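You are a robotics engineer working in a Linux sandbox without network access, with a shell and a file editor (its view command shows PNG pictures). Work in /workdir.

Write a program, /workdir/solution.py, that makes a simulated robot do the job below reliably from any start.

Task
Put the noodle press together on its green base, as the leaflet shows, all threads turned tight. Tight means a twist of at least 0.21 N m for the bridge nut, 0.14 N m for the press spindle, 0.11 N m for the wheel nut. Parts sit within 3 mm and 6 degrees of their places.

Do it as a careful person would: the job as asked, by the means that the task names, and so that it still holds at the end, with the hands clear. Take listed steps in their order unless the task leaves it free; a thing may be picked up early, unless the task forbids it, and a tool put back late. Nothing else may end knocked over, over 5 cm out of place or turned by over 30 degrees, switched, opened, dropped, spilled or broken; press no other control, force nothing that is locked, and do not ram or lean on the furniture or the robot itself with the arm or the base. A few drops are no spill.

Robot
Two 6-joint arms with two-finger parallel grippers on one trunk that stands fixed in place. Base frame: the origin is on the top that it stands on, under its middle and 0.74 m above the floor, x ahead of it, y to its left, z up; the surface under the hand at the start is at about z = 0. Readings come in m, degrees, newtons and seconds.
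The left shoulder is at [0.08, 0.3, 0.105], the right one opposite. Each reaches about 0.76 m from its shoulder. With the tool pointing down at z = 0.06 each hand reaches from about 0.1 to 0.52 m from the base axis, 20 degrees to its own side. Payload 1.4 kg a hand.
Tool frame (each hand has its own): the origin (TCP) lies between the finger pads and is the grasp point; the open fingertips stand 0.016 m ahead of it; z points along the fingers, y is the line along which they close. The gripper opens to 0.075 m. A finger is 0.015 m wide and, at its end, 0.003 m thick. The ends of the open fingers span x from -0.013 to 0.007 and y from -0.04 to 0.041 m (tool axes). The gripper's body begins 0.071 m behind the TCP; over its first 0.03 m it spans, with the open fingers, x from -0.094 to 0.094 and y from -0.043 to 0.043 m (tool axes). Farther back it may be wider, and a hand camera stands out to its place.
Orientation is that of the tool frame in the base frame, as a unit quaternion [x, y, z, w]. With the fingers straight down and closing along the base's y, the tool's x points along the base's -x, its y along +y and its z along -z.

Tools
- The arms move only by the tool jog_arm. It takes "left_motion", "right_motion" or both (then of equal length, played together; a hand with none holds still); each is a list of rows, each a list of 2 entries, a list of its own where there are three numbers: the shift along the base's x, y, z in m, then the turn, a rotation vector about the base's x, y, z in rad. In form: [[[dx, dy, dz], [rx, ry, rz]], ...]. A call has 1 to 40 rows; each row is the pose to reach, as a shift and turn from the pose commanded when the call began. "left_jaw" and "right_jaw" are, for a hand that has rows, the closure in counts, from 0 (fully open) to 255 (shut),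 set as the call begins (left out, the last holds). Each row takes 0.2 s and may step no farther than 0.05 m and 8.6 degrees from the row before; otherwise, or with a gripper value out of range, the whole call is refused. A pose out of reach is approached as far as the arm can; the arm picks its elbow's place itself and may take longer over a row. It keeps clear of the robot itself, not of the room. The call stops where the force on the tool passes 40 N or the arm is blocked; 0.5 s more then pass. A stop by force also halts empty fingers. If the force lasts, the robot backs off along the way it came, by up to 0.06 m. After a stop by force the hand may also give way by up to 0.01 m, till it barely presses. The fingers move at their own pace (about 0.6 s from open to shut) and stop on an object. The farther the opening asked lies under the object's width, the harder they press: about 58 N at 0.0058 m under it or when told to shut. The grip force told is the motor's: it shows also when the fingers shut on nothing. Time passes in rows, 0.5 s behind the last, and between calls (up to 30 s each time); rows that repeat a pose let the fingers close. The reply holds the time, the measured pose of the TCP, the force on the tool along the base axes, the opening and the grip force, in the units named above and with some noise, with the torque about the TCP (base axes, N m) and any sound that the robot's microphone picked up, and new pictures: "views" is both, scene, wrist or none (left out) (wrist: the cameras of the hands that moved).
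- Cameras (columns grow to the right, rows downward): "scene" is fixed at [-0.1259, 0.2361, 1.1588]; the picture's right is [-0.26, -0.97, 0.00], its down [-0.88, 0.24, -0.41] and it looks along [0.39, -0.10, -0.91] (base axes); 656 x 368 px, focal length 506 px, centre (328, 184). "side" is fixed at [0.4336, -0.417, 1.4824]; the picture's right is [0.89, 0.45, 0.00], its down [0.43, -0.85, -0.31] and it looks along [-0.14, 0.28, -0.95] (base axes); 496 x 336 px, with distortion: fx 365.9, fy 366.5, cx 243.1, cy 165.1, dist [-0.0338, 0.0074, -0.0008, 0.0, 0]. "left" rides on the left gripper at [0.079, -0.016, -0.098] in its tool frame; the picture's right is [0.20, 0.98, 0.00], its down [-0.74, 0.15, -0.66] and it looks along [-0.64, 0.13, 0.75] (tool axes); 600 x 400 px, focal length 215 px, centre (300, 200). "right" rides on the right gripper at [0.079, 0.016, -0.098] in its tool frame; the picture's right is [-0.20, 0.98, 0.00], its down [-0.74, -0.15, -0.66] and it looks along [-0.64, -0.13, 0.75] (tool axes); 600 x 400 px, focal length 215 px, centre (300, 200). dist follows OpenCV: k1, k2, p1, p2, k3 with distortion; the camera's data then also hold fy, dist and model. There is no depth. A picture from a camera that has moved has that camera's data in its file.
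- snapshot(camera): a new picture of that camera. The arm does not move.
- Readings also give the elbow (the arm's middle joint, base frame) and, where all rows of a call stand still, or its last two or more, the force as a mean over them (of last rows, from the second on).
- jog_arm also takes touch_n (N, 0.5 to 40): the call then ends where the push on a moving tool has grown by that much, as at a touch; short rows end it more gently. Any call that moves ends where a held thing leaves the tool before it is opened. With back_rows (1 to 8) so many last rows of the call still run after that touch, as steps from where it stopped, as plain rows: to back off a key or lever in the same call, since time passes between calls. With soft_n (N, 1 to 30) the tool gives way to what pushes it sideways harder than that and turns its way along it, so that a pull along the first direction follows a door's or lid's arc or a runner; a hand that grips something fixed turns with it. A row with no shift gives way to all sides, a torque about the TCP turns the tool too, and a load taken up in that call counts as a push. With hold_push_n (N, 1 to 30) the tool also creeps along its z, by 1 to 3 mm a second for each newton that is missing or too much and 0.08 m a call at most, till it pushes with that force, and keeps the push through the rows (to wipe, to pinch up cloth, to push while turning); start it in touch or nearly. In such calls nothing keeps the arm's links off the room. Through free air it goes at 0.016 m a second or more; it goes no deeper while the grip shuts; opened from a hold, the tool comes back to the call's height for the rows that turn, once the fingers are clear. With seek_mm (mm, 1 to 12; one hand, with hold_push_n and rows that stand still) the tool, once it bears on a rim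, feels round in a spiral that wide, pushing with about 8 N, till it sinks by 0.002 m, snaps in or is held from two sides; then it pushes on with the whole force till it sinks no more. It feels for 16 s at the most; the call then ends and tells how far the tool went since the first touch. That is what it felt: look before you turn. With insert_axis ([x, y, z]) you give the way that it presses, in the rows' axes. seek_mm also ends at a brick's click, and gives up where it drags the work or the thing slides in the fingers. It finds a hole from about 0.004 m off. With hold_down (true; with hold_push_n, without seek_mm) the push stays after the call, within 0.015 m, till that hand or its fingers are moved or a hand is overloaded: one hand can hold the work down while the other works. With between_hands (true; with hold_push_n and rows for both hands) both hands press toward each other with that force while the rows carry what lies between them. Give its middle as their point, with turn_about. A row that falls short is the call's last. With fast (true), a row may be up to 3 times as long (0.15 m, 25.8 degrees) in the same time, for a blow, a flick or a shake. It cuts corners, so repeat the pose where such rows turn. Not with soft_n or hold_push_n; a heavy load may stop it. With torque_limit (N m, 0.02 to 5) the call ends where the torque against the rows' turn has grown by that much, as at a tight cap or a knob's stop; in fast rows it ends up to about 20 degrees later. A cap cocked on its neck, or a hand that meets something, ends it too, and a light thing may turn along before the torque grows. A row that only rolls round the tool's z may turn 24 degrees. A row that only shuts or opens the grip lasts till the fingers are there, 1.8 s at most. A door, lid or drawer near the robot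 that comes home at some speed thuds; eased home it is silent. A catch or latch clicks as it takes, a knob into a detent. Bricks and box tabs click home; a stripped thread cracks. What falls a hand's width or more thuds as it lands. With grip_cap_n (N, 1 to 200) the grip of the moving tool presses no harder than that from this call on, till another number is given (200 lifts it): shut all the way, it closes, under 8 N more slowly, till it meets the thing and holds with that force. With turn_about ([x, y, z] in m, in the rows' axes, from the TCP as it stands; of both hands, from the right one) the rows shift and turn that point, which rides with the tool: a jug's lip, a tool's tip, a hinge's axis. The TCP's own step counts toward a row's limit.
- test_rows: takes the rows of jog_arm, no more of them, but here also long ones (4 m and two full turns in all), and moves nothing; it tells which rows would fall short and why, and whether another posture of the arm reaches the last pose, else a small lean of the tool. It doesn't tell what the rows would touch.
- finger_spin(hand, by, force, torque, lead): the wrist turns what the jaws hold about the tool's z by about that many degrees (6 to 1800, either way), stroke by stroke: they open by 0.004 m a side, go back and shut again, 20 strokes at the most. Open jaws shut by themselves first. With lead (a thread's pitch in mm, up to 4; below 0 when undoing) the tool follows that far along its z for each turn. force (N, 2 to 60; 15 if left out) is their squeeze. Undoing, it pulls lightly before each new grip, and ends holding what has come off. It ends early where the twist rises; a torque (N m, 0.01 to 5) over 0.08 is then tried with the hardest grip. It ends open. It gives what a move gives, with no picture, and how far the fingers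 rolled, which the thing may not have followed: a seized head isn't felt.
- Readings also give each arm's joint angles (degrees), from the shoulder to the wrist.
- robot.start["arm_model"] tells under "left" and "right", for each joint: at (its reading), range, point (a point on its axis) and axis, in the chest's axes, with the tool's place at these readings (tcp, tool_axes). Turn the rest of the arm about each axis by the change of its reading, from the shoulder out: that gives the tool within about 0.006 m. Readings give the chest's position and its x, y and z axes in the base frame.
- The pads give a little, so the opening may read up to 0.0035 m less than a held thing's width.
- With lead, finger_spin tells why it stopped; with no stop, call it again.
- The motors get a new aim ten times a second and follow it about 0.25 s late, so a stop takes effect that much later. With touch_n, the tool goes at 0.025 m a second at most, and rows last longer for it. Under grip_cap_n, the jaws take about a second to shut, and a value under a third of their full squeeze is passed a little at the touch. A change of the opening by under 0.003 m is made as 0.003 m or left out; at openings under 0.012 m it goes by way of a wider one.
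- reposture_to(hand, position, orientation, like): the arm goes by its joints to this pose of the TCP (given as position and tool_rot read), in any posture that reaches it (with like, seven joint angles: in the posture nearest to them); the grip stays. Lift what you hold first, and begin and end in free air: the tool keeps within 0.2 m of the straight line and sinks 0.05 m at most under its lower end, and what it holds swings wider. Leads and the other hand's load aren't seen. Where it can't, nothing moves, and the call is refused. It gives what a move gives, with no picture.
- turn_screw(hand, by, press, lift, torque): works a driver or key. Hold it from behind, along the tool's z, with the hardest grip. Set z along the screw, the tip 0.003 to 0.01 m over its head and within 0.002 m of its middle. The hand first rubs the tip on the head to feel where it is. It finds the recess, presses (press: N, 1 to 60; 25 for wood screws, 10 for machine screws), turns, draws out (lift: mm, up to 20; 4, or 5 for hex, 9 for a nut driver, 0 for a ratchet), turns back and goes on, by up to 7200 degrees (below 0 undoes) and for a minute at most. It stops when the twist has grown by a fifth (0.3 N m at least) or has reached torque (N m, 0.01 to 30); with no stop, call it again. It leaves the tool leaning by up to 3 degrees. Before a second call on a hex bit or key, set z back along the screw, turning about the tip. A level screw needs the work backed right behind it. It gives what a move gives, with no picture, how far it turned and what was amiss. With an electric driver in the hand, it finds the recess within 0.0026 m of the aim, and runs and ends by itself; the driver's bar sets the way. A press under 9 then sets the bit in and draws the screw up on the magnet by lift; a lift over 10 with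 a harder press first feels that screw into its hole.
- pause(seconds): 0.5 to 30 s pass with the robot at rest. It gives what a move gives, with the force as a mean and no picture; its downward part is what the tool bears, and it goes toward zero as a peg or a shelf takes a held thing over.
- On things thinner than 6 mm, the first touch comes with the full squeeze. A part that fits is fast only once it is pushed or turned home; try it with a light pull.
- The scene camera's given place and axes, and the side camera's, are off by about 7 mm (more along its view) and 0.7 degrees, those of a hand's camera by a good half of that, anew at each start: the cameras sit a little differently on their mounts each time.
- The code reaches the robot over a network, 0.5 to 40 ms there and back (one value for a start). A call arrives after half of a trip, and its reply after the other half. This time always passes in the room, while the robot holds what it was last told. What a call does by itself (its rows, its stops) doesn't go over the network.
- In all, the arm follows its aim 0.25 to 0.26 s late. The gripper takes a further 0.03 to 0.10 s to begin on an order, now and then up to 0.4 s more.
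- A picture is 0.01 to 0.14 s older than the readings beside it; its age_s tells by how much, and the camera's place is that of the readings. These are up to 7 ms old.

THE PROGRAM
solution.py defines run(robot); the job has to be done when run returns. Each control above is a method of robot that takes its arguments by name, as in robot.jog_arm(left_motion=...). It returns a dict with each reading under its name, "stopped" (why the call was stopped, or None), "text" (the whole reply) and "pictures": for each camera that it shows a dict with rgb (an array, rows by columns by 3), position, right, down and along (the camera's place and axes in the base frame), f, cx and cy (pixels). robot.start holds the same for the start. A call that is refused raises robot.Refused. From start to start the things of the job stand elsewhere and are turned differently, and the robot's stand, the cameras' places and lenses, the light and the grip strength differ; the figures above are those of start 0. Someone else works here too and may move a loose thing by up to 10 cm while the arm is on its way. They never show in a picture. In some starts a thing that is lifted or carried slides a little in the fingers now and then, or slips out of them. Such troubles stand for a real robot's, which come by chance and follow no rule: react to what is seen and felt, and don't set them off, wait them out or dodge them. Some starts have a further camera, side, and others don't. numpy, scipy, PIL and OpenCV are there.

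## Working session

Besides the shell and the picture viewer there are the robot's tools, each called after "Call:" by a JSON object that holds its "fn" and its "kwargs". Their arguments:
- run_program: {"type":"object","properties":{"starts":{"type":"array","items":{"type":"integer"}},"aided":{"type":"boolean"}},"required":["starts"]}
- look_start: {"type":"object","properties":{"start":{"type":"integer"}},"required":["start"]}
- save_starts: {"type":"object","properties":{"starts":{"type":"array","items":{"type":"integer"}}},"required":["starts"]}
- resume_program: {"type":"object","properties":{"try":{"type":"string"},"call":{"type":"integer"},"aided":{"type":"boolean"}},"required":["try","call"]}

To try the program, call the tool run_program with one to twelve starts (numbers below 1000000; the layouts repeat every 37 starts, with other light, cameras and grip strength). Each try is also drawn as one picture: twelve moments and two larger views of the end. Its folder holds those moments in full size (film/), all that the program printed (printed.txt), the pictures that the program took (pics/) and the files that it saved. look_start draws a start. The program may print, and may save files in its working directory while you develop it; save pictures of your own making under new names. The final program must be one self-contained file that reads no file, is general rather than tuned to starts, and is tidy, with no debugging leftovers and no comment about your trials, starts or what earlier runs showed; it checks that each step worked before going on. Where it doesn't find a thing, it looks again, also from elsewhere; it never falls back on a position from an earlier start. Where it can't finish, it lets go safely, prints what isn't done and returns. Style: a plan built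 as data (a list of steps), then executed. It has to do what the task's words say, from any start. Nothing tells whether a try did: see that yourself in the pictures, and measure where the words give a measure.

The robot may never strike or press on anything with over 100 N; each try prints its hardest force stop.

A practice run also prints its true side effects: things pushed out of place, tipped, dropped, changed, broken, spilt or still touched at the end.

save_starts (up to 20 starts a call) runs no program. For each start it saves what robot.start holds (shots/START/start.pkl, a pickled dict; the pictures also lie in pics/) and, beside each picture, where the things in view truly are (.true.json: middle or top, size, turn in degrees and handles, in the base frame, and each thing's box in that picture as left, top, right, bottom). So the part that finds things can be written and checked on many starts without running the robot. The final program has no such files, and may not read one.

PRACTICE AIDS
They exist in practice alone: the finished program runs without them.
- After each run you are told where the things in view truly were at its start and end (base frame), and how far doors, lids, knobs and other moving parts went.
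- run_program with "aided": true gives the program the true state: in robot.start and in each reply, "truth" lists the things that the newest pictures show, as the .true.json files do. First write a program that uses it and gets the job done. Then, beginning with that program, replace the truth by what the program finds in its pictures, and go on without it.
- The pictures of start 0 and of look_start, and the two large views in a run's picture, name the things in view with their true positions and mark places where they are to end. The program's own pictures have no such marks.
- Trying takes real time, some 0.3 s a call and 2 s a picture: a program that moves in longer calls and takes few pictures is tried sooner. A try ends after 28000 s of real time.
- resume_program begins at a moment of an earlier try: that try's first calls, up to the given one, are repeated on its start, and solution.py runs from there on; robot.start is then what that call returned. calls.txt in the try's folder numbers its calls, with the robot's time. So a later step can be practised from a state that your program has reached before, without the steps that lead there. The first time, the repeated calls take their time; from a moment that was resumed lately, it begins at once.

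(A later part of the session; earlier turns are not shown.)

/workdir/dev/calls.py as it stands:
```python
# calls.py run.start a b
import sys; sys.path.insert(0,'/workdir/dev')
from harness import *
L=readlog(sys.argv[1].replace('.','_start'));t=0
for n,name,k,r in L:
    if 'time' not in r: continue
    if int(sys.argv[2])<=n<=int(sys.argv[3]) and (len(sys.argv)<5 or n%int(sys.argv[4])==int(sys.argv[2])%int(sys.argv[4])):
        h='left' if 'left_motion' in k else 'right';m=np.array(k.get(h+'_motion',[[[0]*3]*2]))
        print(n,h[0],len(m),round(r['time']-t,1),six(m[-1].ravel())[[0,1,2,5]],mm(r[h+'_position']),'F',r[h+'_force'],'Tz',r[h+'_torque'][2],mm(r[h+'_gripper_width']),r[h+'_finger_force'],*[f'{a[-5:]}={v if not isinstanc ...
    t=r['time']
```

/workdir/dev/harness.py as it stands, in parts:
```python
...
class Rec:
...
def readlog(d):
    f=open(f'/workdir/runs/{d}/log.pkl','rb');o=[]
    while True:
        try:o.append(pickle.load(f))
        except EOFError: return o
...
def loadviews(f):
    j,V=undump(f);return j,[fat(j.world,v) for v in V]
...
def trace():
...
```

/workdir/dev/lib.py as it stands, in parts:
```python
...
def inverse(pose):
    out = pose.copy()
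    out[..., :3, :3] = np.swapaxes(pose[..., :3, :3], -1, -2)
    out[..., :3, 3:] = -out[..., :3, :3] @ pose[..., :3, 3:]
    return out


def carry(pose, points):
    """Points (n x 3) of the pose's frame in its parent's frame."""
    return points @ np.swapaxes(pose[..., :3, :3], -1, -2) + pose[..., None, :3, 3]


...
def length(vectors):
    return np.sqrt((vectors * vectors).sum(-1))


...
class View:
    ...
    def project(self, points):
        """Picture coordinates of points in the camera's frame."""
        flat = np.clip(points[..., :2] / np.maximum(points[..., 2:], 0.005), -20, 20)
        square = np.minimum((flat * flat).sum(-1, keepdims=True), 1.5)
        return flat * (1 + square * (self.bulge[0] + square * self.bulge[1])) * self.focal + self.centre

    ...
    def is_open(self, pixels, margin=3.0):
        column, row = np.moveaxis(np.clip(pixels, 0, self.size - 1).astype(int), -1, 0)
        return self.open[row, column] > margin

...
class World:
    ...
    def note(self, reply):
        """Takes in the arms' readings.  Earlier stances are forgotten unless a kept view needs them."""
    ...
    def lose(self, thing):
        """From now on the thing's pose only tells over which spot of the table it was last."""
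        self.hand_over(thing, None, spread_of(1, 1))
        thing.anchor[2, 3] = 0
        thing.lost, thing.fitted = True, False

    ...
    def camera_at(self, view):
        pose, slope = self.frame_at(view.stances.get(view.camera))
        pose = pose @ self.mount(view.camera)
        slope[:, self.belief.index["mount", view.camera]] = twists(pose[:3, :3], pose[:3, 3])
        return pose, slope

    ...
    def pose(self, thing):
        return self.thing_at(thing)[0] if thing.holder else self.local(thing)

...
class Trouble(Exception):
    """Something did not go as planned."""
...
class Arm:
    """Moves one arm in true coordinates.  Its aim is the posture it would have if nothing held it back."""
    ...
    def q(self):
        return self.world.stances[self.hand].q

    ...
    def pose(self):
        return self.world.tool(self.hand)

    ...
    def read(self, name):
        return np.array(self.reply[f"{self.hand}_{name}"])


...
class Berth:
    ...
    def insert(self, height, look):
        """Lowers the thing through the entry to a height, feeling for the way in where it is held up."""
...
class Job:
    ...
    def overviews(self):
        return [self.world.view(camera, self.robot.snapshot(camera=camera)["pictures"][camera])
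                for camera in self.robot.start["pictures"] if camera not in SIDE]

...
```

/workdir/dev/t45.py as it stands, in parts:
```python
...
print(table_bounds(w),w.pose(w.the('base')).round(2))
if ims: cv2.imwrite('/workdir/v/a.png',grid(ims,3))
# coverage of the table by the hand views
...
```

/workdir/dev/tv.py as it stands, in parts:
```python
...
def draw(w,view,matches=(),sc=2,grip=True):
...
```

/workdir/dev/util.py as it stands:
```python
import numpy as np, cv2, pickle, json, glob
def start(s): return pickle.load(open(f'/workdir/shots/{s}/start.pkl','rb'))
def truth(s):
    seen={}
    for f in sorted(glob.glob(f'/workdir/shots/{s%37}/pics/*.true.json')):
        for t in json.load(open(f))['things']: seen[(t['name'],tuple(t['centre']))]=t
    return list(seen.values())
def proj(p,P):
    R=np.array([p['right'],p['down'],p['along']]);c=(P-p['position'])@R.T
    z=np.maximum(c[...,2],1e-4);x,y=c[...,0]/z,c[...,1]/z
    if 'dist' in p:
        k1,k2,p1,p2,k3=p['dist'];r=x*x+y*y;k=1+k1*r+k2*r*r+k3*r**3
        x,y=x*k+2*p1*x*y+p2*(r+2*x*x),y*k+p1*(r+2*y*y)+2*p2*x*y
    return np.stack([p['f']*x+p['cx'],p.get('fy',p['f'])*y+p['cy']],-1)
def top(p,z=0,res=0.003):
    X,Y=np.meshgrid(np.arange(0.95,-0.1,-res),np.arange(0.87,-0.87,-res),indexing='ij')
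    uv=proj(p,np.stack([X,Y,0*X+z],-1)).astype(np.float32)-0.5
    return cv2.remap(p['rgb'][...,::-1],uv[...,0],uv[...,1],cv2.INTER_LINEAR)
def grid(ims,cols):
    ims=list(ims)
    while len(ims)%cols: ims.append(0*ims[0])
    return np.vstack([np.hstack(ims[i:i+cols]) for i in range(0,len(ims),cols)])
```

```bash
cd /workdir/dev && export OMP_NUM_THREADS=1 && sed -i 's/(30, 40, 15, 0), /(30, 40, 15, 0, -15), /' ../src/60_plan.py && bash build.sh && sed -i 's/if x and att==2 and/if x and/' t46.py && python t46.py | sed 's/np.float64//g' | cut -c15-; cat >> exp.py <<'E'
def clumsy(p):
  @guarded
  def run(robot):
    trace();rnd=np.random.default_rng(int(os.getcwd().split('start')[-1]));old=Arm.follow;oa=Arm.attach
    def attach(s,*a): oa(s,*a);s.doomed=rnd.random()<p
    def follow(s,q,pressing=False,push=0.0,opening=None,**o):
        if s.held and getattr(s,'doomed',0) and len(q)>12 and not pressing:
            s.doomed=False;k=min(int(14*rnd.random()**1.4),len(q)-4);thing=s.held
            if k: old(s,q[:k])
            s.held=None;at=s.world.pose(thing)[:3,3];old(s,q[k:k+3],opening=min(s.opening+0.006,.075));s.world.lose(thing);note(s.robot.n,'DROPPED from',at.round(2));raise Trouble('test drop')
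        return old(s,q,pressing,push,opening,**o)
    Arm.attach=attach;Arm.follow=follow;lib.run(Rec(robot));note('END')
  return run
E
cat > ../solution.py <<'E'
import sys; sys.path.insert(0,'/workdir/dev')
from exp import *
run = clumsy(0.3)
E
df -h /workdir | tail -1; du -sh /workdir/runs
```

```text
 [ 0.54 -0.09] 75 ('right', -90, (13.4), False, True) 50 26.0 [0.23 0.   0.07] [0.5 0.6 0.6] 2.8s
 [0.56 0.05] 153 ('left', -90, (13.4), False, True) 50 26.0 [ 0.22 -0.    0.07] [ 0.5 -0.6  0.6] 2.9s
 [0.52 0.09] 18 ('left', -90, (13.4), False, True) 50 26.0 [ 0.22 -0.    0.07] [ 0.5 -0.6  0.6] 2.7s
 [0.21 0.27] 14 ('left', -90, (13.4), False, True) 50 26.0 [ 0.22 -0.    0.17] [ 0.4 -0.6  0.7] 1.3s
 [0.31 0.29] 109 ('left', -90, (13.4), False, True) 50 26.0 [ 0.22 -0.    0.07] [ 0.5 -0.6  0.6] 2.7s
 [ 0.37 -0.04] 146 ('left', -90, (13.4), False, True) 50 26.0 [ 0.22 -0.    0.07] [ 0.5 -0.6  0.6] 2.6s
 [0.29 0.03] 91 ('left', -90, (13.4), False, True) 40 30.0 [0.36 0.03 0.11] [ 0.3 -0.4  0.9] 3.3s
 [0.31 0.15] 174 ('left', -90, (13.4), False, True) 40 30.0 [0.36 0.03 0.11] [ 0.3 -0.4  0.9] 3.3s
 [ 0.31 -0.01] 170 ('left', -90, (13.4), False, True) 40 30.0 [0.36 0.03 0.11] [ 0.3 -0.4  0.9] 3.3s
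 [ 0.4  -0.05] 45 ('left', -90, (13.4), False, True) 50 26.0 [ 0.22 -0.    0.17] [ 0.4 -0.6  0.7] 1.6s
 [0.21 0.15] 166 ('left', -90, (13.4), False, True) 50 26.0 [ 0.22 -0.    0.07] [ 0.5 -0.6  0.6] 3.3s
 [0.23 0.23] 128 ('right', -90, (13.4), False, True) 30 30.0 [0.42 0.02 0.13] [-0.1  0.6  0.8] 3.7s
 [0.44 0.04] 123 ('left', -90, (13.4), False, True) 40 30.0 [0.36 0.03 0.11] [ 0.3 -0.4  0.9] 3.9s
 [0.41 0.16] 92 ('left', -90, (13.4), False, True) 40 30.0 [0.36 0.03 0.11] [ 0.3 -0.4  0.9] 3.7s
/dev/vda        252G   28G   54G  35% /
26G	/workdir/runs
```

```bash
cd /workdir && cat solution.py && cp -r src src_039
```

```text
import sys; sys.path.insert(0,'/workdir/dev')
from exp import *
run = clumsy(0.3)
```

Call:
{"fn": "run_program", "kwargs": {"starts": [74,77,78,80,81,83,84,85,86,87,89,90], "aided": true}}

```text
start 74: the program ran to its end; ended at 2674 s after 1144 calls; force stops 0; side effects: none; picture: runs/039_start74/film.png
truly, at the start (base frame, m): drip pan middle [0.304, 0.275, 0.009], turned 25.0 degrees; noodle sieve middle [0.206, 0.447, 0.013], turned -155.0 degrees; barrel yoke middle [0.443, 0.292, 0.008], turned -87.0 degrees; noodle die middle [0.074, -0.165, 0.007], turned -35.0 degrees; dough barrel middle [0.33, -0.222, 0.03], turned 107.0 degrees; wooden plunger middle [0.403, -0.358, 0.04], turned -112.0 degrees; thrust pad middle [0.479, 0.019, 0.009], turned -75.0 degrees; press bridge middle [0.562, 0.441, 0.012], turned 86.0 degrees; short pillar middle [0.238, 0.049, 0.028], turned 26.0 degrees; tall pillar middle [0.404, -0.146, 0.05], turned -67.0 degrees; short pillar middle [0.192, 0.15, 0.028], turned -34.0 degrees; tall pillar middle [0.488, -0.184, 0.05], turned -98.0 degrees; hand wheel middle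 [0.453, 0.463, 0.006], turned -85.0 degrees; bridge nut middle [0.562, -0.225, 0.01], turned 114.0 degrees; bridge nut middle [0.302, -0.34, 0.01], turned -99.0 degrees; press spindle middle [0.614, -0.33, 0.013], turned -3.0 degrees
truly, at the end (base frame, m): drip pan middle [0.361, 0.049, 0.027], turned -72.0 degrees; noodle sieve middle [0.361, 0.05, 0.034], turned 137.0 degrees; barrel yoke middle [0.361, 0.051, 0.081], turned -90.0 degrees; noodle die middle [0.361, 0.051, 0.09], turned 84.0 degrees; dough barrel middle [0.36, 0.051, 0.116], turned 103.0 degrees; wooden plunger middle [0.361, 0.051, 0.126], turned -73.0 degrees; thrust pad middle [0.36, 0.05, 0.167], turned -33.0 degrees; press bridge middle [0.36, 0.051, 0.195], turned 90.0 degrees; short pillar middle [0.361, 0.132, 0.045], turned 25.0 degrees; tall pillar middle [0.36, 0.133, 0.133], turned -57.0 degrees; short pillar middle [0.361, -0.032, 0.045], turned -71.0 degrees; tall pillar middle [0.36, -0.032, 0.133], turned -69.0 degrees; hand wheel middle [0.36, 0.051, 0.231], turned -113.0 degrees; bridge nut middle [0.36, 0.132, 0.207], turned 51.0 degrees; bridge nut middle [0.36, -0.032, 0.207], turned -18.0 degrees; press spindle middle [0.36, 0.051, 0.212], turned -40.0 degrees

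start 77: the program ran to its end; ended at 1720 s after 870 calls; force stops 0; side effects: none; picture: runs/039_start77/film.png
truly, at the start (base frame, m): drip pan middle [0.164, 0.414, 0.009], turned 7.0 degrees; noodle sieve middle [0.2, 0.666, 0.013], turned 20.0 degrees; barrel yoke middle [0.364, 0.481, 0.008], turned -87.0 degrees; noodle die middle [0.138, 0.154, 0.007], turned 158.0 degrees; dough barrel middle [0.098, -0.064, 0.03], turned -70.0 degrees; wooden plunger middle [0.614, -0.148, 0.04], turned 41.0 degrees; thrust pad middle [0.274, -0.128, 0.009], turned 84.0 degrees; press bridge middle [0.498, 0.526, 0.012], turned 97.0 degrees; short pillar middle [0.236, -0.065, 0.028], turned -7.0 degrees; tall pillar middle [0.34, 0.072, 0.05], turned -87.0 degrees; short pillar middle [0.109, -0.166, 0.028], turned 101.0 degrees; tall pillar middle [0.483, 0.089, 0.05], turned -93.0 degrees; hand wheel middle [0.459, 0.738, 0.006], turned -140.0 degrees; bridge nut middle [0.225, 0.133, 0.01], turned 115.0 degrees; bridge nut middle [0.338, -0.146, 0.01], turned -64.0 degrees; press spindle middle [0.391, 0.067, 0.013], turned 76.0 degrees
truly, at the end (base frame, m): drip pan middle [0.36, 0.25, 0.027], turned 10.0 degrees; noodle sieve middle [0.361, 0.25, 0.034], turned -73.0 degrees; barrel yoke middle [0.361, 0.251, 0.081], turned -90.0 degrees; noodle die middle [0.361, 0.251, 0.09], turned -92.0 degrees; dough barrel middle [0.361, 0.251, 0.116], turned 50.0 degrees; wooden plunger middle [0.554, 0.133, 0.043], turned 85.0 degrees; thrust pad middle [0.274, -0.128, 0.009], turned 84.0 degrees; press bridge middle [0.498, 0.526, 0.012], turned 97.0 degrees; short pillar middle [0.36, 0.333, 0.046], turned -97.0 degrees; tall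 pillar middle [0.34, 0.072, 0.05], turned -87.0 degrees; short pillar middle [0.361, 0.168, 0.046], turned 53.0 degrees; tall pillar middle [0.483, 0.089, 0.05], turned -93.0 degrees; hand wheel middle [0.459, 0.738, 0.006], turned -140.0 degrees; bridge nut middle [0.227, 0.129, 0.01], turned 113.0 degrees; bridge nut middle [0.338, -0.146, 0.01], turned -64.0 degrees; press spindle middle [0.391, 0.067, 0.013], turned 76.0 degrees

start 78: the program ran to its end; ended at 2712 s after 1141 calls; force stops 0; side effects: none; picture: runs/039_start78/film.png
truly, at the start (base frame, m): drip pan middle [0.179, -0.045, 0.009], turned -95.0 degrees; noodle sieve middle [0.154, 0.465, 0.013], turned -11.0 degrees; barrel yoke middle [0.395, 0.247, 0.008], turned -17.0 degrees; noodle die middle [0.201, 0.091, 0.007], turned -37.0 degrees; dough barrel middle [0.326, -0.196, 0.03], turned 130.0 degrees; wooden plunger middle [0.249, -0.386, 0.04], turned 163.0 degrees; thrust pad middle [0.236, -0.202, 0.009], turned 137.0 degrees; press bridge middle [0.253, 0.35, 0.012], turned 173.0 degrees; short pillar middle [0.503, -0.171, 0.028], turned 101.0 degrees; tall pillar middle [0.403, -0.092, 0.05], turned -94.0 degrees; short pillar middle [0.413, -0.465, 0.028], turned -79.0 degrees; tall pillar middle [0.49, -0.101, 0.05], turned -122.0 degrees; hand wheel middle [0.48, 0.408, 0.006], turned 100.0 degrees; bridge nut middle [0.304, -0.111, 0.01], turned 82.0 degrees; bridge nut middle [0.54, -0.402, 0.01], turned -176.0 degrees; press spindle middle [0.153, -0.173, 0.013], turned 173.0 degrees
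truly, at the end (base frame, m): drip pan middle [0.36, 0.05, 0.027], turned -56.0 degrees; noodle sieve middle [0.36, 0.05, 0.034], turned -91.0 degrees; barrel yoke middle [0.361, 0.049, 0.081], turned -90.0 degrees; noodle die middle [0.36, 0.049, 0.09], turned -97.0 degrees; dough barrel middle [0.359, 0.048, 0.116], turned 178.0 degrees; wooden plunger middle [0.359, 0.048, 0.126], turned -67.0 degrees; thrust pad middle [0.359, 0.049, 0.167], turned 159.0 degrees; press bridge middle [0.36, 0.051, 0.195], turned 90.0 degrees; short pillar middle [0.36, 0.132, 0.045], turned 122.0 degrees; tall pillar middle [0.36, 0.132, 0.133], turned -94.0 degrees; short pillar middle [0.36, -0.032, 0.045], turned 2.0 degrees; tall pillar middle [0.359, -0.032, 0.133], turned -76.0 degrees; hand wheel middle [0.36, 0.051, 0.231], turned 57.0 degrees; bridge nut middle [0.36, 0.132, 0.207], turned 139.0 degrees; bridge nut middle [0.36, -0.032, 0.207], turned -83.0 degrees; press spindle middle [0.36, 0.051, 0.212], turned -73.0 degrees

start 80: the program ran to its end; ended at 3554 s after 1640 calls; force stops 0; side effects: none; picture: runs/039_start80/film.png
truly, at the start (base frame, m): drip pan middle [0.124, 0.109, 0.009], turned -103.0 degrees; noodle sieve middle [0.287, 0.17, 0.013], turned 137.0 degrees; barrel yoke middle [0.463, 0.268, 0.008], turned 96.0 degrees; noodle die middle [0.238, -0.053, 0.007], turned 14.0 degrees; dough barrel middle [0.258, -0.368, 0.03], turned 145.0 degrees; wooden plunger middle [0.219, -0.214, 0.04], turned 0.0 degrees; thrust pad middle [0.294, -0.525, 0.009], turned -170.0 degrees; press bridge middle [0.613, 0.295, 0.012], turned -129.0 degrees; short pillar middle [0.53, -0.02, 0.028], turned -154.0 degrees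; tall pillar middle [0.468, -0.218, 0.05], turned -84.0 degrees; short pillar middle [0.172, -0.111, 0.028], turned 82.0 degrees; tall pillar middle [0.405, -0.303, 0.05], turned -126.0 degrees; hand wheel middle [0.292, 0.506, 0.006], turned 169.0 degrees; bridge nut middle [0.344, -0.462, 0.01], turned -144.0 degrees; bridge nut middle [0.35, -0.266, 0.01], turned 103.0 degrees; press spindle middle [0.467, -0.508, 0.013], turned -170.0 degrees
truly, at the end (base frame, m): drip pan middle [0.36, -0.051, 0.027], turned -129.0 degrees; noodle sieve middle [0.361, -0.052, 0.034], turned 124.0 degrees; barrel yoke middle [0.36, -0.05, 0.081], turned 90.0 degrees; noodle die middle [0.36, -0.05, 0.09], turned 29.0 degrees; dough barrel middle [0.359, -0.05, 0.116], turned 135.0 degrees; press bridge middle [0.36, -0.05, 0.195], turned 90.0 degrees; short pillar middle [0.36, 0.031, 0.045], turned -134.0 degrees; tall pillar middle [0.36, 0.033, 0.133], turned -45.0 degrees; tall pillar middle [0.36, -0.132, 0.133], turned -96.0 degrees; hand wheel middle [0.359, -0.05, 0.231], turned 120.0 degrees; bridge nut middle [0.36, -0.132, 0.207], turned -47.0 degrees; bridge nut middle [0.36, 0.032, 0.207], turned 92.0 degrees; wheel nut middle [0.687, -0.676, 0.012], turned -1.0 degrees; spindle holder middle [0.46, -0.37, 0.018], turned -90.0 degrees

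start 81: the program ran to its end; ended at 1743 s after 960 calls; force stops 0; side effects: np plunger was dropped, not set down; np pan was dropped, not set down; picture: runs/039_start81/film.png
truly, at the start (base frame, m): drip pan middle [0.22, 0.437, 0.009], turned 101.0 degrees; noodle sieve middle [0.152, 0.594, 0.013], turned 126.0 degrees; barrel yoke middle [0.441, 0.496, 0.008], turned -91.0 degrees; noodle die middle [0.076, 0.137, 0.007], turned 163.0 degrees; dough barrel middle [0.206, 0.307, 0.03], turned -74.0 degrees; wooden plunger middle [0.205, 0.158, 0.04], turned 16.0 degrees; thrust pad middle [0.627, -0.18, 0.009], turned 1.0 degrees; press bridge middle [0.542, 0.467, 0.012], turned 87.0 degrees; short pillar middle [0.315, 0.103, 0.028], turned -79.0 degrees; tall pillar middle [0.479, 0.052, 0.05], turned -103.0 degrees; short pillar middle [0.543, 0.144, 0.028], turned 36.0 degrees; tall pillar middle [0.343, 0.023, 0.05], turned -125.0 degrees; hand wheel middle [0.354, 0.685, 0.006], turned -117.0 degrees; bridge nut middle [0.354, -0.066, 0.01], turned 177.0 degrees; bridge nut middle [0.285, 0.002, 0.01], turned 140.0 degrees; press spindle middle [0.265, -0.118, 0.013], turned -112.0 degrees
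truly, at the end (base frame, m): drip pan middle [0.361, 0.25, 0.027], turned 95.0 degrees; noodle sieve middle [0.362, 0.25, 0.034], turned 22.0 degrees; barrel yoke middle [0.361, 0.25, 0.081], turned -90.0 degrees; noodle die middle [0.36, 0.25, 0.09], turned -146.0 degrees; dough barrel middle [0.36, 0.25, 0.116], turned -113.0 degrees; wooden plunger middle [0.122, 0.235, 0.02], turned -2.0 degrees; thrust pad middle [0.627, -0.18, 0.009], turned 1.0 degrees; press bridge middle [0.542, 0.467, 0.012], turned 87.0 degrees; short pillar middle [0.36, 0.332, 0.046], turned 3.0 degrees; tall pillar middle [0.479, 0.052, 0.05], turned -103.0 degrees; short pillar middle [0.361, 0.168, 0.046], turned -146.0 degrees; tall pillar middle [0.343, 0.023, 0.05], turned -125.0 degrees; hand wheel middle [0.354, 0.685, 0.006], turned -117.0 degrees; bridge nut middle [0.354, -0.066, 0.01], turned 177.0 degrees; bridge nut middle [0.285, 0.002, 0.01], turned 140.0 degrees; press spindle middle [0.265, -0.118, 0.013], turned -112.0 degrees

start 83: the program ran to its end; ended at 1886 s after 1048 calls; force stops 0; side effects: none; picture: runs/039_start83/film.png
truly, at the start (base frame, m): drip pan middle [0.205, 0.116, 0.009], turned 153.0 degrees; noodle sieve middle [0.222, 0.314, 0.013], turned -69.0 degrees; barrel yoke middle [0.374, 0.292, 0.008], turned 94.0 degrees; noodle die middle [0.607, -0.348, 0.007], turned -127.0 degrees; dough barrel middle [0.238, -0.413, 0.03], turned 127.0 degrees; wooden plunger middle [0.345, -0.157, 0.04], turned 156.0 degrees; thrust pad middle [0.194, -0.184, 0.009], turned 30.0 degrees; press bridge middle [0.498, 0.379, 0.012], turned -97.0 degrees; short pillar middle [0.484, 0.016, 0.028], turned 180.0 degrees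; tall pillar middle [0.466, -0.182, 0.05], turned -88.0 degrees; short pillar middle [0.167, -0.046, 0.028], turned -61.0 degrees; tall pillar middle [0.516, -0.207, 0.05], turned -84.0 degrees; hand wheel middle [0.337, 0.51, 0.006], turned -111.0 degrees; bridge nut middle [0.577, -0.177, 0.01], turned 55.0 degrees; bridge nut middle [0.242, -0.2, 0.01], turned 152.0 degrees; press spindle middle [0.318, -0.254, 0.013], turned 151.0 degrees
truly, at the end (base frame, m):

start 84: the program ran to its end; ended at 3052 s after 1323 calls; force stops 0; side effects: none; picture: runs/039_start84/film.png
truly, at the start (base frame, m): drip pan middle [0.199, 0.136, 0.009], turned 21.0 degrees; noodle sieve middle [0.227, 0.311, 0.013], turned 2.0 degrees; barrel yoke middle [0.379, 0.204, 0.008], turned 63.0 degrees; noodle die middle [0.081, -0.157, 0.007], turned -167.0 degrees; dough barrel middle [0.557, -0.403, 0.03], turned 117.0 degrees; wooden plunger middle [0.494, -0.164, 0.04], turned 88.0 degrees; thrust pad middle [0.375, -0.473, 0.009], turned 9.0 degrees; press bridge middle [0.542, 0.339, 0.012], turned 58.0 degrees; short pillar middle [0.23, -0.54, 0.028], turned -17.0 degrees; tall pillar middle [0.433, -0.246, 0.05], turned -79.0 degrees; short pillar middle [0.513, 0.037, 0.028], turned -19.0 degrees; tall pillar middle [0.332, -0.205, 0.05], turned -97.0 degrees; hand wheel middle [0.157, 0.436, 0.006], turned -169.0 degrees; bridge nut middle [0.367, -0.364, 0.01], turned -52.0 degrees; bridge nut middle [0.342, -0.426, 0.01], turned -100.0 degrees; press spindle middle [0.521, -0.084, 0.013], turned -159.0 degrees
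truly, at the end (base frame, m): drip pan middle [0.359, -0.048, 0.027], turned -10.0 degrees; noodle sieve middle [0.358, -0.049, 0.034], turned -12.0 degrees; barrel yoke middle [0.36, -0.05, 0.081], turned 89.0 degrees; noodle die middle [0.359, -0.049, 0.09], turned -84.0 degrees; dough barrel middle [0.36, -0.05, 0.116], turned 127.0 degrees; wooden plunger middle [0.359, -0.05, 0.126], turned 75.0 degrees; thrust pad middle [0.358, -0.049, 0.167], turned 66.0 degrees; press bridge middle [0.36, -0.049, 0.195], turned 89.0 degrees; short pillar middle [0.359, -0.131, 0.045], turned 68.0 degrees; tall pillar middle [0.359, -0.131, 0.133], turned -59.0 degrees; short pillar middle [0.361, 0.032, 0.045], turned -20.0 degrees; tall pillar middle [0.36, 0.033, 0.133], turned -89.0 degrees; hand wheel middle [0.36, -0.049, 0.231], turned 24.0 degrees; bridge nut middle [0.36, 0.032, 0.207], turned 41.0 degrees; bridge nut middle [0.359, -0.132, 0.207], turned -9.0 degrees; press spindle middle [0.36, -0.049, 0.212], turned -22.0 degrees

start 85: the program ran to its end; ended at 1878 s after 871 calls; force stops 0; side effects: none; picture: runs/039_start85/film.png
truly, at the start (base frame, m): drip pan middle [0.259, 0.225, 0.009], turned 31.0 degrees; noodle sieve middle [0.196, 0.056, 0.013], turned 67.0 degrees; barrel yoke middle [0.455, 0.24, 0.008], turned -105.0 degrees; noodle die middle [0.182, -0.225, 0.007], turned 133.0 degrees; dough barrel middle [0.187, -0.121, 0.03], turned 131.0 degrees; wooden plunger middle [0.178, -0.401, 0.04], turned 158.0 degrees; thrust pad middle [0.448, -0.146, 0.009], turned -163.0 degrees; press bridge middle [0.194, 0.498, 0.012], turned 159.0 degrees; short pillar middle [0.495, 0.003, 0.028], turned -146.0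 degrees; tall pillar middle [0.517, -0.111, 0.05], turned -97.0 degrees; short pillar middle [0.239, -0.402, 0.028], turned -121.0 degrees; tall pillar middle [0.4, -0.234, 0.05], turned -98.0 degrees; hand wheel middle [0.369, 0.496, 0.006], turned 36.0 degrees; bridge nut middle [0.353, -0.186, 0.01], turned 68.0 degrees; bridge nut middle [0.296, -0.36, 0.01], turned 123.0 degrees; press spindle middle [0.606, -0.218, 0.013], turned 133.0 degrees
truly, at the end (base frame, m):

start 86: the program ran to its end; ended at 701 s after 397 calls; force stops 0; side effects: none; picture: runs/039_start86/film.png
truly, at the start (base frame, m): drip pan middle [0.167, 0.419, 0.009], turned 119.0 degrees; noodle sieve middle [0.097, 0.576, 0.013], turned -24.0 degrees; barrel yoke middle [0.394, 0.511, 0.008], turned -101.0 degrees; noodle die middle [0.442, -0.259, 0.007], turned 105.0 degrees; dough barrel middle [0.203, 0.295, 0.03], turned 118.0 degrees; wooden plunger middle [0.591, -0.062, 0.04], turned 40.0 degrees; thrust pad middle [0.236, 0.211, 0.009], turned 113.0 degrees; press bridge middle [0.594, 0.56, 0.012], turned -166.0 degrees; short pillar middle [0.471, 0.248, 0.028], turned 108.0 degrees; tall pillar middle [0.437, 0.069, 0.05], turned -94.0 degrees; short pillar middle [0.39, -0.041, 0.028], turned 97.0 degrees; tall pillar middle [0.393, 0.062, 0.05], turned -78.0 degrees; hand wheel middle [0.432, 0.707, 0.006], turned -152.0 degrees; bridge nut middle [0.285, -0.027, 0.01], turned 67.0 degrees; bridge nut middle [0.175, 0.05, 0.01], turned 154.0 degrees; press spindle middle [0.262, -0.209, 0.013], turned -86.0 degrees
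truly, at the end (base frame, m): drip pan middle [0.361, 0.25, 0.027], turned 120.0 degrees; noodle sieve middle [0.361, 0.25, 0.034], turned -138.0 degrees; barrel yoke middle [0.361, 0.251, 0.081], turned 90.0 degrees; noodle die middle [0.361, 0.25, 0.09], turned 165.0 degrees; dough barrel middle [0.361, 0.251, 0.116], turned 88.0 degrees; wooden plunger middle [0.753, -0.17, 0.02], turned -66.0 degrees; thrust pad middle [0.236, 0.211, 0.009], turned 113.0 degrees; press bridge middle [0.594, 0.56, 0.012], turned -166.0 degrees; short pillar middle [0.361, 0.333, 0.046], turned 68.0 degrees; tall pillar middle [0.437, 0.069, 0.05], turned -94.0 degrees; short pillar middle [0.361, 0.168, 0.046], turned 117.0 degrees; tall pillar middle [0.393, 0.062, 0.05], turned -78.0 degrees; hand wheel middle [0.432, 0.707, 0.006], turned -152.0 degrees; bridge nut middle [0.285, -0.027, 0.01], turned 67.0 degrees; bridge nut middle [0.175, 0.05, 0.01], turned 154.0 degrees; press spindle middle [0.262, -0.209, 0.013], turned -86.0 degrees

start 87: the program ran to its end; ended at 3958 s after 1823 calls; force stops 0; side effects: none; picture: runs/039_start87/film.png
truly, at the start (base frame, m): drip pan middle [0.181, 0.128, 0.009], turned -157.0 degrees; noodle sieve middle [0.265, 0.302, 0.013], turned 124.0 degrees; barrel yoke middle [0.427, 0.214, 0.008], turned -60.0 degrees; noodle die middle [0.371, -0.409, 0.007], turned -124.0 degrees; dough barrel middle [0.228, -0.107, 0.03], turned -4.0 degrees; wooden plunger middle [0.405, -0.502, 0.04], turned 35.0 degrees; thrust pad middle [0.135, -0.201, 0.009], turned -75.0 degrees; press bridge middle [0.543, 0.305, 0.012], turned 86.0 degrees; short pillar middle [0.249, -0.027, 0.028], turned -105.0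 degrees; tall pillar middle [0.397, -0.27, 0.05], turned -104.0 degrees; short pillar middle [0.483, -0.011, 0.028], turned -167.0 degrees; tall pillar middle [0.356, -0.217, 0.05], turned -57.0 degrees; hand wheel middle [0.295, 0.465, 0.006], turned -174.0 degrees; bridge nut middle [0.279, -0.494, 0.01], turned -143.0 degrees; bridge nut middle [0.29, -0.43, 0.01], turned 81.0 degrees; press spindle middle [0.267, -0.275, 0.013], turned -37.0 degrees
truly, at the end (base frame, m): drip pan middle [0.359, -0.049, 0.027], turned 177.0 degrees; noodle sieve middle [0.359, -0.05, 0.034], turned 107.0 degrees; barrel yoke middle [0.36, -0.051, 0.081], turned -90.0 degrees; noodle die middle [0.36, -0.05, 0.09], turned -33.0 degrees; dough barrel middle [0.36, -0.051, 0.116], turned -1.0 degrees; wooden plunger middle [0.36, -0.05, 0.126], turned -94.0 degrees; thrust pad middle [0.361, -0.049, 0.167], turned 73.0 degrees; press bridge middle [0.36, -0.05, 0.195], turned 89.0 degrees; short pillar middle [0.361, 0.032, 0.045], turned -68.0 degrees; tall pillar middle [0.361, -0.132, 0.133], turned -21.0 degrees; short pillar middle [0.361, -0.132, 0.045], turned -89.0 degrees; tall pillar middle [0.36, 0.031, 0.133], turned -26.0 degrees; hand wheel middle [0.36, -0.049, 0.231], turned 132.0 degrees; bridge nut middle [0.36, -0.132, 0.207], turned -36.0 degrees; bridge nut middle [0.36, 0.032, 0.207], turned -169.0 degrees; press spindle middle [0.36, -0.05, 0.212], turned -113.0 degrees

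start 89: the program ran to its end; ended at 1780 s after 865 calls; force stops 0; side effects: np plunger on the floor; picture: runs/039_start89/film.png
truly, at the start (base frame, m): drip pan middle [0.194, 0.154, 0.009], turned 9.0 degrees; noodle sieve middle [0.275, 0.393, 0.013], turned -61.0 degrees; barrel yoke middle [0.323, 0.212, 0.008], turned -89.0 degrees; noodle die middle [0.256, -0.24, 0.007], turned -140.0 degrees; dough barrel middle [0.188, -0.45, 0.03], turned 57.0 degrees; wooden plunger middle [0.166, -0.08, 0.04], turned 93.0 degrees; thrust pad middle [0.35, -0.488, 0.009], turned 84.0 degrees; press bridge middle [0.512, 0.004, 0.012], turned 79.0 degrees; short pillar middle [0.42, -0.21, 0.028], turned -152.0 degrees; tall pillar middle [0.357, -0.21, 0.05], turned -65.0 degrees; short pillar middle [0.455, -0.269, 0.028], turned 43.0 degrees; tall pillar middle [0.402, -0.283, 0.05], turned -80.0 degrees; hand wheel middle [0.441, 0.395, 0.006], turned 9.0 degrees; bridge nut middle [0.387, -0.377, 0.01], turned -91.0 degrees; bridge nut middle [0.401, -0.486, 0.01], turned -158.0 degrees; press spindle middle [0.584, -0.344, 0.013], turned -137.0 degrees
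truly, at the end (base frame, m): drip pan middle [0.361, -0.05, 0.027], turned -18.0 degrees; noodle sieve middle [0.362, -0.049, 0.034], turned -128.0 degrees; barrel yoke middle [0.36, -0.051, 0.081], turned -90.0 degrees; noodle die middle [0.361, -0.05, 0.09], turned 146.0 degrees; dough barrel middle [0.361, -0.051, 0.116], turned 79.0 degrees; thrust pad middle [0.35, -0.488, 0.009], turned 84.0 degrees; press bridge middle [0.512, 0.004, 0.012], turned 79.0 degrees; tall pillar middle [0.357, -0.21, 0.05], turned -65.0 degrees; short pillar middle [0.361, -0.132, 0.046], turned -9.0 degrees; tall pillar middle [0.402, -0.283, 0.05], turned -80.0 degrees; hand wheel middle [0.441, 0.395, 0.006], turned 9.0 degrees; bridge nut middle [0.387, -0.377, 0.01], turned -91.0 degrees; bridge nut middle [0.401, -0.486, 0.01], turned -158.0 degrees; press spindle middle [0.584, -0.344, 0.013], turned -137.0 degrees; wheel nut middle [0.534, -0.428, 0.008], turned 39.0 degrees; spindle holder middle [0.46, -0.37, 0.018], turned -90.0 degrees

start 90: the program ran to its end; ended at 2030 s after 979 calls; force stops 0; side effects: none; picture: runs/039_start90/film.png
truly, at the start (base frame, m): drip pan middle [0.184, 0.071, 0.009], turned -152.0 degrees; noodle sieve middle [0.248, 0.283, 0.013], turned 138.0 degrees; barrel yoke middle [0.381, 0.177, 0.008], turned -85.0 degrees; noodle die middle [0.128, -0.209, 0.007], turned 106.0 degrees; dough barrel middle [0.195, -0.078, 0.03], turned -168.0 degrees; wooden plunger middle [0.374, -0.517, 0.04], turned 90.0 degrees; thrust pad middle [0.372, -0.577, 0.009], turned -144.0 degrees; press bridge middle [0.561, 0.214, 0.012], turned 23.0 degrees; short pillar middle [0.466, 0.111, 0.028], turned 58.0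 degrees; tall pillar middle [0.371, -0.27, 0.05], turned -72.0 degrees; short pillar middle [0.275, -0.277, 0.028], turned -51.0 degrees; tall pillar middle [0.354, -0.318, 0.05], turned -105.0 degrees; hand wheel middle [0.397, 0.371, 0.006], turned 37.0 degrees; bridge nut middle [0.5, -0.182, 0.01], turned -117.0 degrees; bridge nut middle [0.225, -0.362, 0.01], turned -89.0 degrees; press spindle middle [0.207, -0.181, 0.013], turned -76.0 degrees
truly, at the end (base frame, m): drip pan middle [0.359, -0.1, 0.027], turned 161.0 degrees; noodle sieve middle [0.36, -0.099, 0.034], turned 42.0 degrees; barrel yoke middle [0.361, -0.1, 0.081], turned -90.0 degrees; noodle die middle [0.361, -0.101, 0.09], turned -122.0 degrees; dough barrel middle [0.36, -0.101, 0.116], turned -166.0 degrees; wooden plunger middle [0.36, -0.1, 0.126], turned 149.0 degrees; thrust pad middle [0.36, -0.1, 0.167], turned -73.0 degrees; press bridge middle [0.561, 0.214, 0.012], turned 23.0 degrees; short pillar middle [0.361, -0.018, 0.046], turned 18.0 degrees; tall pillar middle [0.36, -0.018, 0.133], turned -13.0 degrees; short pillar middle [0.36, -0.183, 0.046], turned -23.0 degrees; tall pillar middle [0.107, -0.338, 0.011], turned 0.0 degrees; hand wheel middle [0.397, 0.371, 0.006], turned 37.0 degrees; bridge nut middle [0.5, -0.182, 0.01], turned -117.0 degrees; bridge nut middle [0.225, -0.362, 0.01], turned -89.0 degrees; press spindle middle [0.208, -0.181, 0.013], turned 14.0 degrees
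```

```bash
cd /workdir && cat > dev/brief.py <<'E'
import sys,glob,re
S={"test drop":"DROP","it slipped out of the fingers":"SLIP","it isn't where it was":"moved","it is nowhere to be seen":"nowhere","neither hand can take it where it seems to be":"nohand","the fingers didn't get it":"missed","it doesn't go in":"notin","it can't be set down as it is held":"badgrip","a close look doesn't show it":"noclose","the arm was stopped on its way":"stopped","the thread has not caught":"nocatch","no grip suits its place":"6tries","there is no free way for the arm":"noway"}
for d in sorted(glob.glob(f'/workdir/runs/{sys.argv[1]}_start*')):
    o=[];last=None;f=d+'/notes.txt'
    L=open(f).read().split('\n') if glob.glob(f) else ['TROUBLE '+l for l in open(d+'/printed.txt').read().split('\n') if ': ' in l]
    for l in L:
        if 'DROPPED' in l: h=re.findall(r'[\d.]+',l)[-1]
        if l.startswith('TROUBLE'):
            k,m=l[8:].split(': ',1)
            if k!=last: o.append('| '+k+':')
            last=k;o.append(S.get(m,m[:36])+(h[1:] if m=='test drop' else ''))
        elif ' TOW ' in l: o.append('tow')
        elif 'Error' in l: o.append(l)
    r=[]
    for x in o:
        if r and r[-1][0]==x: r[-1][1]+=1
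        else: r.append([x,1])
    print(d.split('start')[-1],' '.join(x+('*%d'%n if n>1 else '') for x,n in r))
E
python dev/brief.py 039
```

```text
74 | dough barrel: DROP.25 noclose | press bridge: DROP.05 | bridge nut: DROP.06 | hand wheel: DROP.26 SLIP
77 | short pillar: DROP.08 badgrip DROP.1 | noodle die: DROP.08 | wooden plunger: DROP.18 nowhere*5 noclose nowhere*5 | Stopped: the wooden plunger could not be fitt
78 | wooden plunger: notin badgrip | tall pillar: DROP.23 noclose tow DROP.34 DROP.09 DROP.17
80 | noodle sieve: DROP.05 moved | short pillar: DROP.19 DROP.25 tow*2 DROP.17 moved DROP.07 | noodle die: DROP.1 DROP.04 DROP.1 | thrust pad: DROP.14 | bridge nut: DROP.21 DROP.14 DROP.09 | wheel nut: DROP.22 nohand*11 | Stopped: the wheel nut could not be fitted.  
81 | drip pan: SLIP DROP.33 | short pillar: moved badgrip*2 DROP.27 | wooden plunger: DROP.12 DROP.13 DROP.05*2 DROP.33 DROP.09 DROP.15 DROP.08 DROP.05 DROP.16 nohand*2 | Stopped: the wooden plunger could not be fitt
83 | drip pan: SLIP DROP.17 stopped | short pillar: DROP.26 | barrel yoke: SLIP | noodle die: SLIP moved | bridge nut: DROP.13 DROP.07 badgrip notin*6 DROP.15 DROP.22 DROP.06 | Stopped: the bridge nut could not be fitted. 
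84 | barrel yoke: DROP.24 nowhere*2 tow moved DROP.07 | noodle die: DROP.08 | press bridge: DROP.08 missed*2 tow missed moved | press spindle: DROP.28 DROP.07 | hand wheel: DROP.18 moved SLIP
85 | drip pan: DROP.1 | barrel yoke: DROP.19 tow | noodle die: DROP.14 DROP.24 | dough barrel: DROP.07 nowhere*11 | Stopped: the dough barrel could not be fitted
86 | noodle sieve: DROP.11 | wooden plunger: DROP.08 nohand*11 | Stopped: the wooden plunger could not be fitt
87 | short pillar: DROP.16 DROP.15 moved missed DROP.04 DROP.32 DROP.04 DROP.06 | wooden plunger: DROP.06 | thrust pad: DROP.15 | tall pillar: DROP.08 DROP.09 DROP.08 DROP.21 DROP.18 DROP.07 | press spindle: noclose DROP.07 there is no place to look from | hand wheel: DROP.05 moved | wheel nut: DROP.08
89 | short pillar: DROP.05 | barrel yoke: DROP.06 | noodle die: moved | wooden plunger: DROP.19 nowhere*11 | Stopped: the wooden plunger could not be fitt
90 | drip pan: notin | barrel yoke: badgrip DROP.25 | dough barrel: DROP.05 | tall pillar: DROP.3 nowhere nohand nowhere*3 nohand*2 nowhere*4 | Stopped: the tall pillar could not be fitted.
```

```bash
cd /workdir/dev && export OMP_NUM_THREADS=1 && cat > where.py <<'E'
# where.py run.start kind [after] : true places over time, and pictures that show the last one
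from harness import *
import glob,json
from tv import grid
ims=[]
for a in sys.argv[1:]:
    r,kind=a.split(':');d=r.replace('.','_start');last=None;seen=[]
    for n,name,k,rep in readlog(d):
        T=[(t['centre'],t['tilt']) for t in rep.get('truth') or [] if t['name']==kind]
        if T and ('views' in k or name=='snapshot'):
            if not last or np.abs(np.array(T[-1][0])-last[-1][0]).max()>.02: seen.append((n,T[-1]))
            last=T
    print(r,seen[-2:]);n0,(P,_)=seen[-1];best=[]
    for f in [f for f in sorted(glob.glob(f'/workdir/runs/{d}/look*.pkl')) if int(f[-8:-4])>=n0][:3]:
        j,V=loadviews(f)
        for v in V:
            s=carry(inverse(j.world.camera_at(v)[0]),np.array([P]));px=v.project(s)[0]
            if s[0,2]>0 and v.is_open(px[None])[0]: best.append((length(s)[0]/v.focal[0],px,v.raw))
    for _,px,im in sorted(best,key=lambda b:b[0])[:4]:
        ims.append(cv2.resize(cv2.getRectSubPix(np.uint8(im[...,::-1]),(150,130),tuple(map(float,px)))[::-1,::-1],None,fx=2,fy=2))
cv2.imwrite('/workdir/v/a.png',grid(ims,4))
E
python where.py "039.85:dough barrel" "039.77:wooden plunger"; cd ..; grep -A32 "STEP 11" runs/039_start84/notes.txt | grep -v STATE | cut -c1-120 | tail -24
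```

```text
039.85 [(5, ([0.187, -0.121, 0.03], 0)), (428, ([0.185, -0.12, 0.08], 0))]
039.77 [(450, ([0.537, -0.036, 0.098], 1)), (455, ([0.554, 0.133, 0.043], 36))]
TROUBLE press bridge: test drop
667 FIND
669 look l sup -1.00 base 0.83 [-0.  0. -0. -0.  0.  0.] 
673 look r sup -1.00 base 0.78 [-0.  0.  0. -0.  0.  0.] 
676 look l sup 0.58 base -1.00 [ 0.2 -0.6  0.  -0.   0.  -0. ] 
678 look l sup 0.97 base -1.00 [-0.1 -0.2 -0.  -0.  -0.  -0. ] 
678 FOUND [0.53  0.258 0.015] [ 0.98 -0.21  0.01] [([0.531, 0.257, 0.015], 90, [0.0, 0.03], 78.0)]
678 choose left -90 
682 look l sup 0.88 base 0.67 [-0.  -0.2  0.   0.   0.1  0.1] 
684 look l sup 0.82 base 0.69 [ 0.1  0.5 -0.  -0.   0.  -0. ] 
693 look l sup 0.72 base 0.72 [ 0.4 -0.2 -0.1  0.   0.2  0.2] 
TROUBLE press bridge: the fingers didn't get it
693 choose left -90 
697 look l sup 0.61 base -1.00 [-0.5 -0.8 -0.1  0.1 -0.   0.3] 
699 look l sup 0.62 base -1.00 [-0.1  0.4 -0.   0.  -0.   0.1] 
708 look l sup 0.64 base -1.00 [ 0.1 -0.6  0.  -0.   0.   0. ] 
TROUBLE press bridge: the fingers didn't get it
708 TOW left [0.519 0.259] [0.525 0.294]
712 look l sup 0.74 base 0.69 [-0.4 -0.1 -0.1  0.   0.  -0.1] 
714 look l sup 0.72 base 0.55 [-0.3  0.2  0.   0.   0.   0.1] 
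724 FIND
727 look l sup -1.00 base 0.75 [0. 0. 0. 0. 0. 0.] 
729 look l sup 0.71 base 0.58 [ 0.5 -0.7 -0.   0.   0.  -0.2] 
732 look l sup 0.95 base -1.00 [-0.3 -0.3 -0.  -0.  -0.  -0.1] 
```

View /workdir/v/a.png

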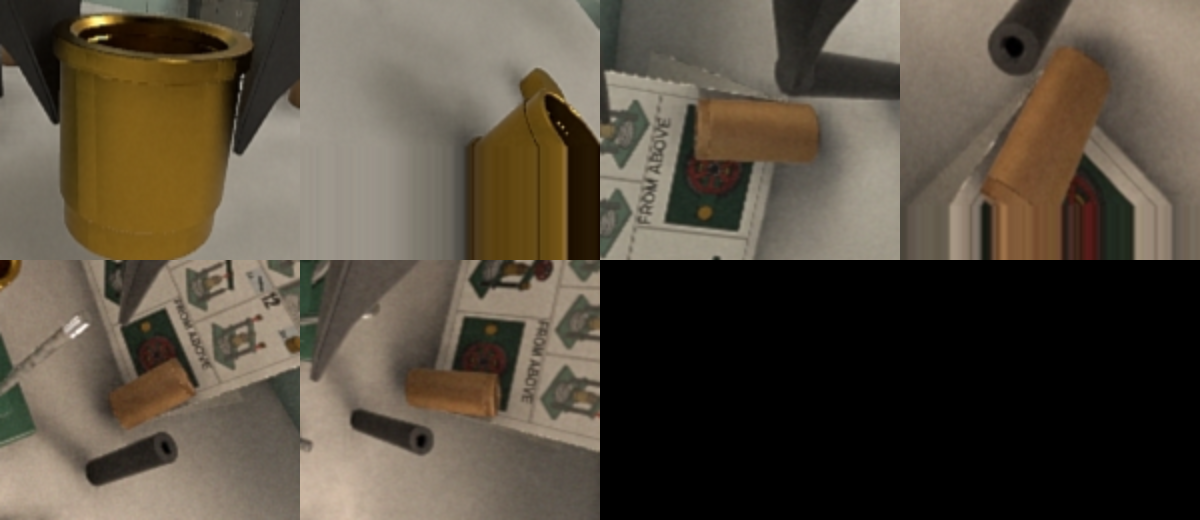

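```bash
cd /workdir/dev && export OMP_NUM_THREADS=1 && python calls.py 039.84 685 692; python calls.py 039.85 428 434;  cd ..; grep -A28 "^732 look" runs/039_start84/notes.txt | grep -v "STATE\|look" | cut -c1-130; awk '/STEP 1[23]/{f=1} f' runs/039_start83/notes.txt | grep -E "FOUND|vote|TROUBLE|choose|FEEL" | cut -c1-150 | head -22; cd dev; python - <<'E'
from harness import *
from tv import grid,draw
import glob
f=[f for f in sorted(glob.glob('/workdir/runs/039_start85/look*.pkl')) if int(f[-8:-4])>440][0]
j,V=loadviews(f);cv2.imwrite('/workdir/v/a.png',grid([cv2.resize(draw(j.world,v,[],1,False),(360,240),interpolation=cv2.INTER_AREA) for v in V[:12]],4))
E
```

```text
685 l 4 1.5 [  0.6   0.8 -15.9   0.4] [550.  299.2  49.4] F [1.2, -2.4, 7.9] Tz 0.03 29.1 0.5 
686 l 4 1.3 [  1.1   0.2 -15.2   0.5] [550.2 299.4  48.1] F [-4.3, -1.3, 8.0] Tz -0.02 29.4 0.9 
687 l 4 1.3 [  1.    0.1 -13.9  -0.1] [550.4 299.3  46.7] F [-5.1, -2.9, 11.3] Tz 0.04 29.4 1.3 
688 l 4 1.4 [  0.7   0.1 -12.5  -0. ] [550.3 299.6  46.1] F [-6.2, -3.8, 16.9] Tz 0.1 29.4 1.6 
689 l 4 1.3 [  0.8  -0.2 -11.8   0.1] [550.8 299.7  45.1] F [-7.1, -3.3, 18.6] Tz 0.05 29.4 2.1 
690 l 1 0.7 [0. 0. 0. 0.] [550.8 299.7  45.1] F [-6.2, -4.5, 18.5] Tz 0.06 29.4 2.1 
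691 l 1 0.8 [0. 0. 0. 0.] [550.8 299.7  45.1] F [-6.2, -4.4, 19.0] Tz 0.09 29.4 2.7 t_jaw=153 
692 l 5 1.5 [-0.2 -0.  50.  -0. ] [552.1 300.9  48.4] F [-5.0, 0.0, 3.8] Tz 0.02 29.1 0.3 
428 l 1 0.7 [0. 0. 0. 0.] [ 184.  -121.5   96.6] F [-0.3, -0.5, -2.3] Tz -0.01 53.1 59.0 views=wrist 
429 l 2 1.3 [21.4 -4.4 25.9  4. ] [ 202.5 -125.4  118.5] F [-0.4, 0.3, -2.3] Tz -0.01 53.1 59.0 
430 l 3 1.1 [64.8  2.2 84.5 11.5] [ 271.9 -130.4  213.8] F [-1.4, 1.7, -1.9] Tz -0.02 59.1 0.1 t_jaw=54 
431 l 26 5.8 [-56.2 615.9  75.7 107.4] [218.9 484.5 299.4] F [-0.2, 0.5, 0.4] Tz -0.02 59.1 0.0 
432 r 13 3.3 [  69.6  210.  -114.6   65. ] [ 287.8 -277.7  175.6] F [1.5, -1.8, 2.5] Tz 0.01 67.8 0.0 
433 r 1 0.7 [0. 0. 0. 0.] [ 287.7 -277.3  175.5] F [0.2, 0.7, 0.9] Tz 0.0 67.8 0.0 views=wrist 
434 r 13 4.8 [ -72.1 -207.9  114.   -64.3] [ 214.5 -482.6  284.7] F [0.8, 0.1, -1.3] Tz 0.01 67.8 0.0 
732 FOUND [0.533 0.273 0.015] [ 0.98 -0.2   0.01] [([0.534, 0.273, 0.015], 90, [0.0, 0.03], 79.0)]
732 choose left -90 
TROUBLE press bridge: the fingers didn't get it
746 choose left -90 
TROUBLE press bridge: it isn't where it was
751 choose left 40 
772 inserted [-0.4 -0.1  0.7] 0 [1.4, -1.3, 2.2] 0.05 25.5 57.3
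777 centred [0.4 0.6 0.5] [-0.5  0.1  0.8] [-1.4  0.4 -3.2]
PLACED press bridge [0.2 0.9 0.4] [([0.36, -0.049, 0.195], 0, [0.183, 0.207], 89.0)]
STEP 12 bridge nut
782 choose right 46 
586 choose left 42 
TROUBLE bridge nut: test drop
vote -31.1
vote -34.4
607 FOUND [ 0.289 -0.218  0.01 ] [ 0.  0. -1.] [([0.577, -0.177, 0.01], 0, [0.0, 0.02], 55.0), ([0.289, -0.218, 0.01], 180, [0.0, 0.02], -128.0)]
609 choose right -132 [ 0.23 -0.12]
TROUBLE bridge nut: test drop
vote -34.2
vote -37.8
638 FOUND [ 0.171 -0.235  0.01 ] [-0. -0. -1.] [([0.577, -0.177, 0.01], 0, [0.0, 0.02], 55.0), ([0.171, -0.235, 0.01], 180, [0.0, 0.02], -42.0)]
640 choose left -132 [0.22 0.09]
TROUBLE bridge nut: it can't be set down as it is held
664 choose left 42 
686 FEEL [14.5] [ 1.8 -0.2 14.5] 0 [-1.2, 0.8, 6.8] 0.0 25.9 58.2
TROUBLE bridge nut: it doesn't go in
710 FEEL [15.1] [ 0.7  1.1 15.1] 0 [-1.1, -1.1, 7.3] 0.02 25.9 58.0
TROUBLE bridge nut: it doesn't go in
738 choose left 42 
763 FEEL [14.7] [ 3.9 -0.5 14.7] 0 [-0.2, -0.5, 5.6] 0.02 26.3 57.8
TROUBLE bridge nut: it doesn't go in
788 FEEL [14.6] [ 2.5  1.2 14.6] 0 [-1.9, -0.1, 7.6] -0.03 26.3 57.3
TROUBLE bridge nut: it doesn't go in
```

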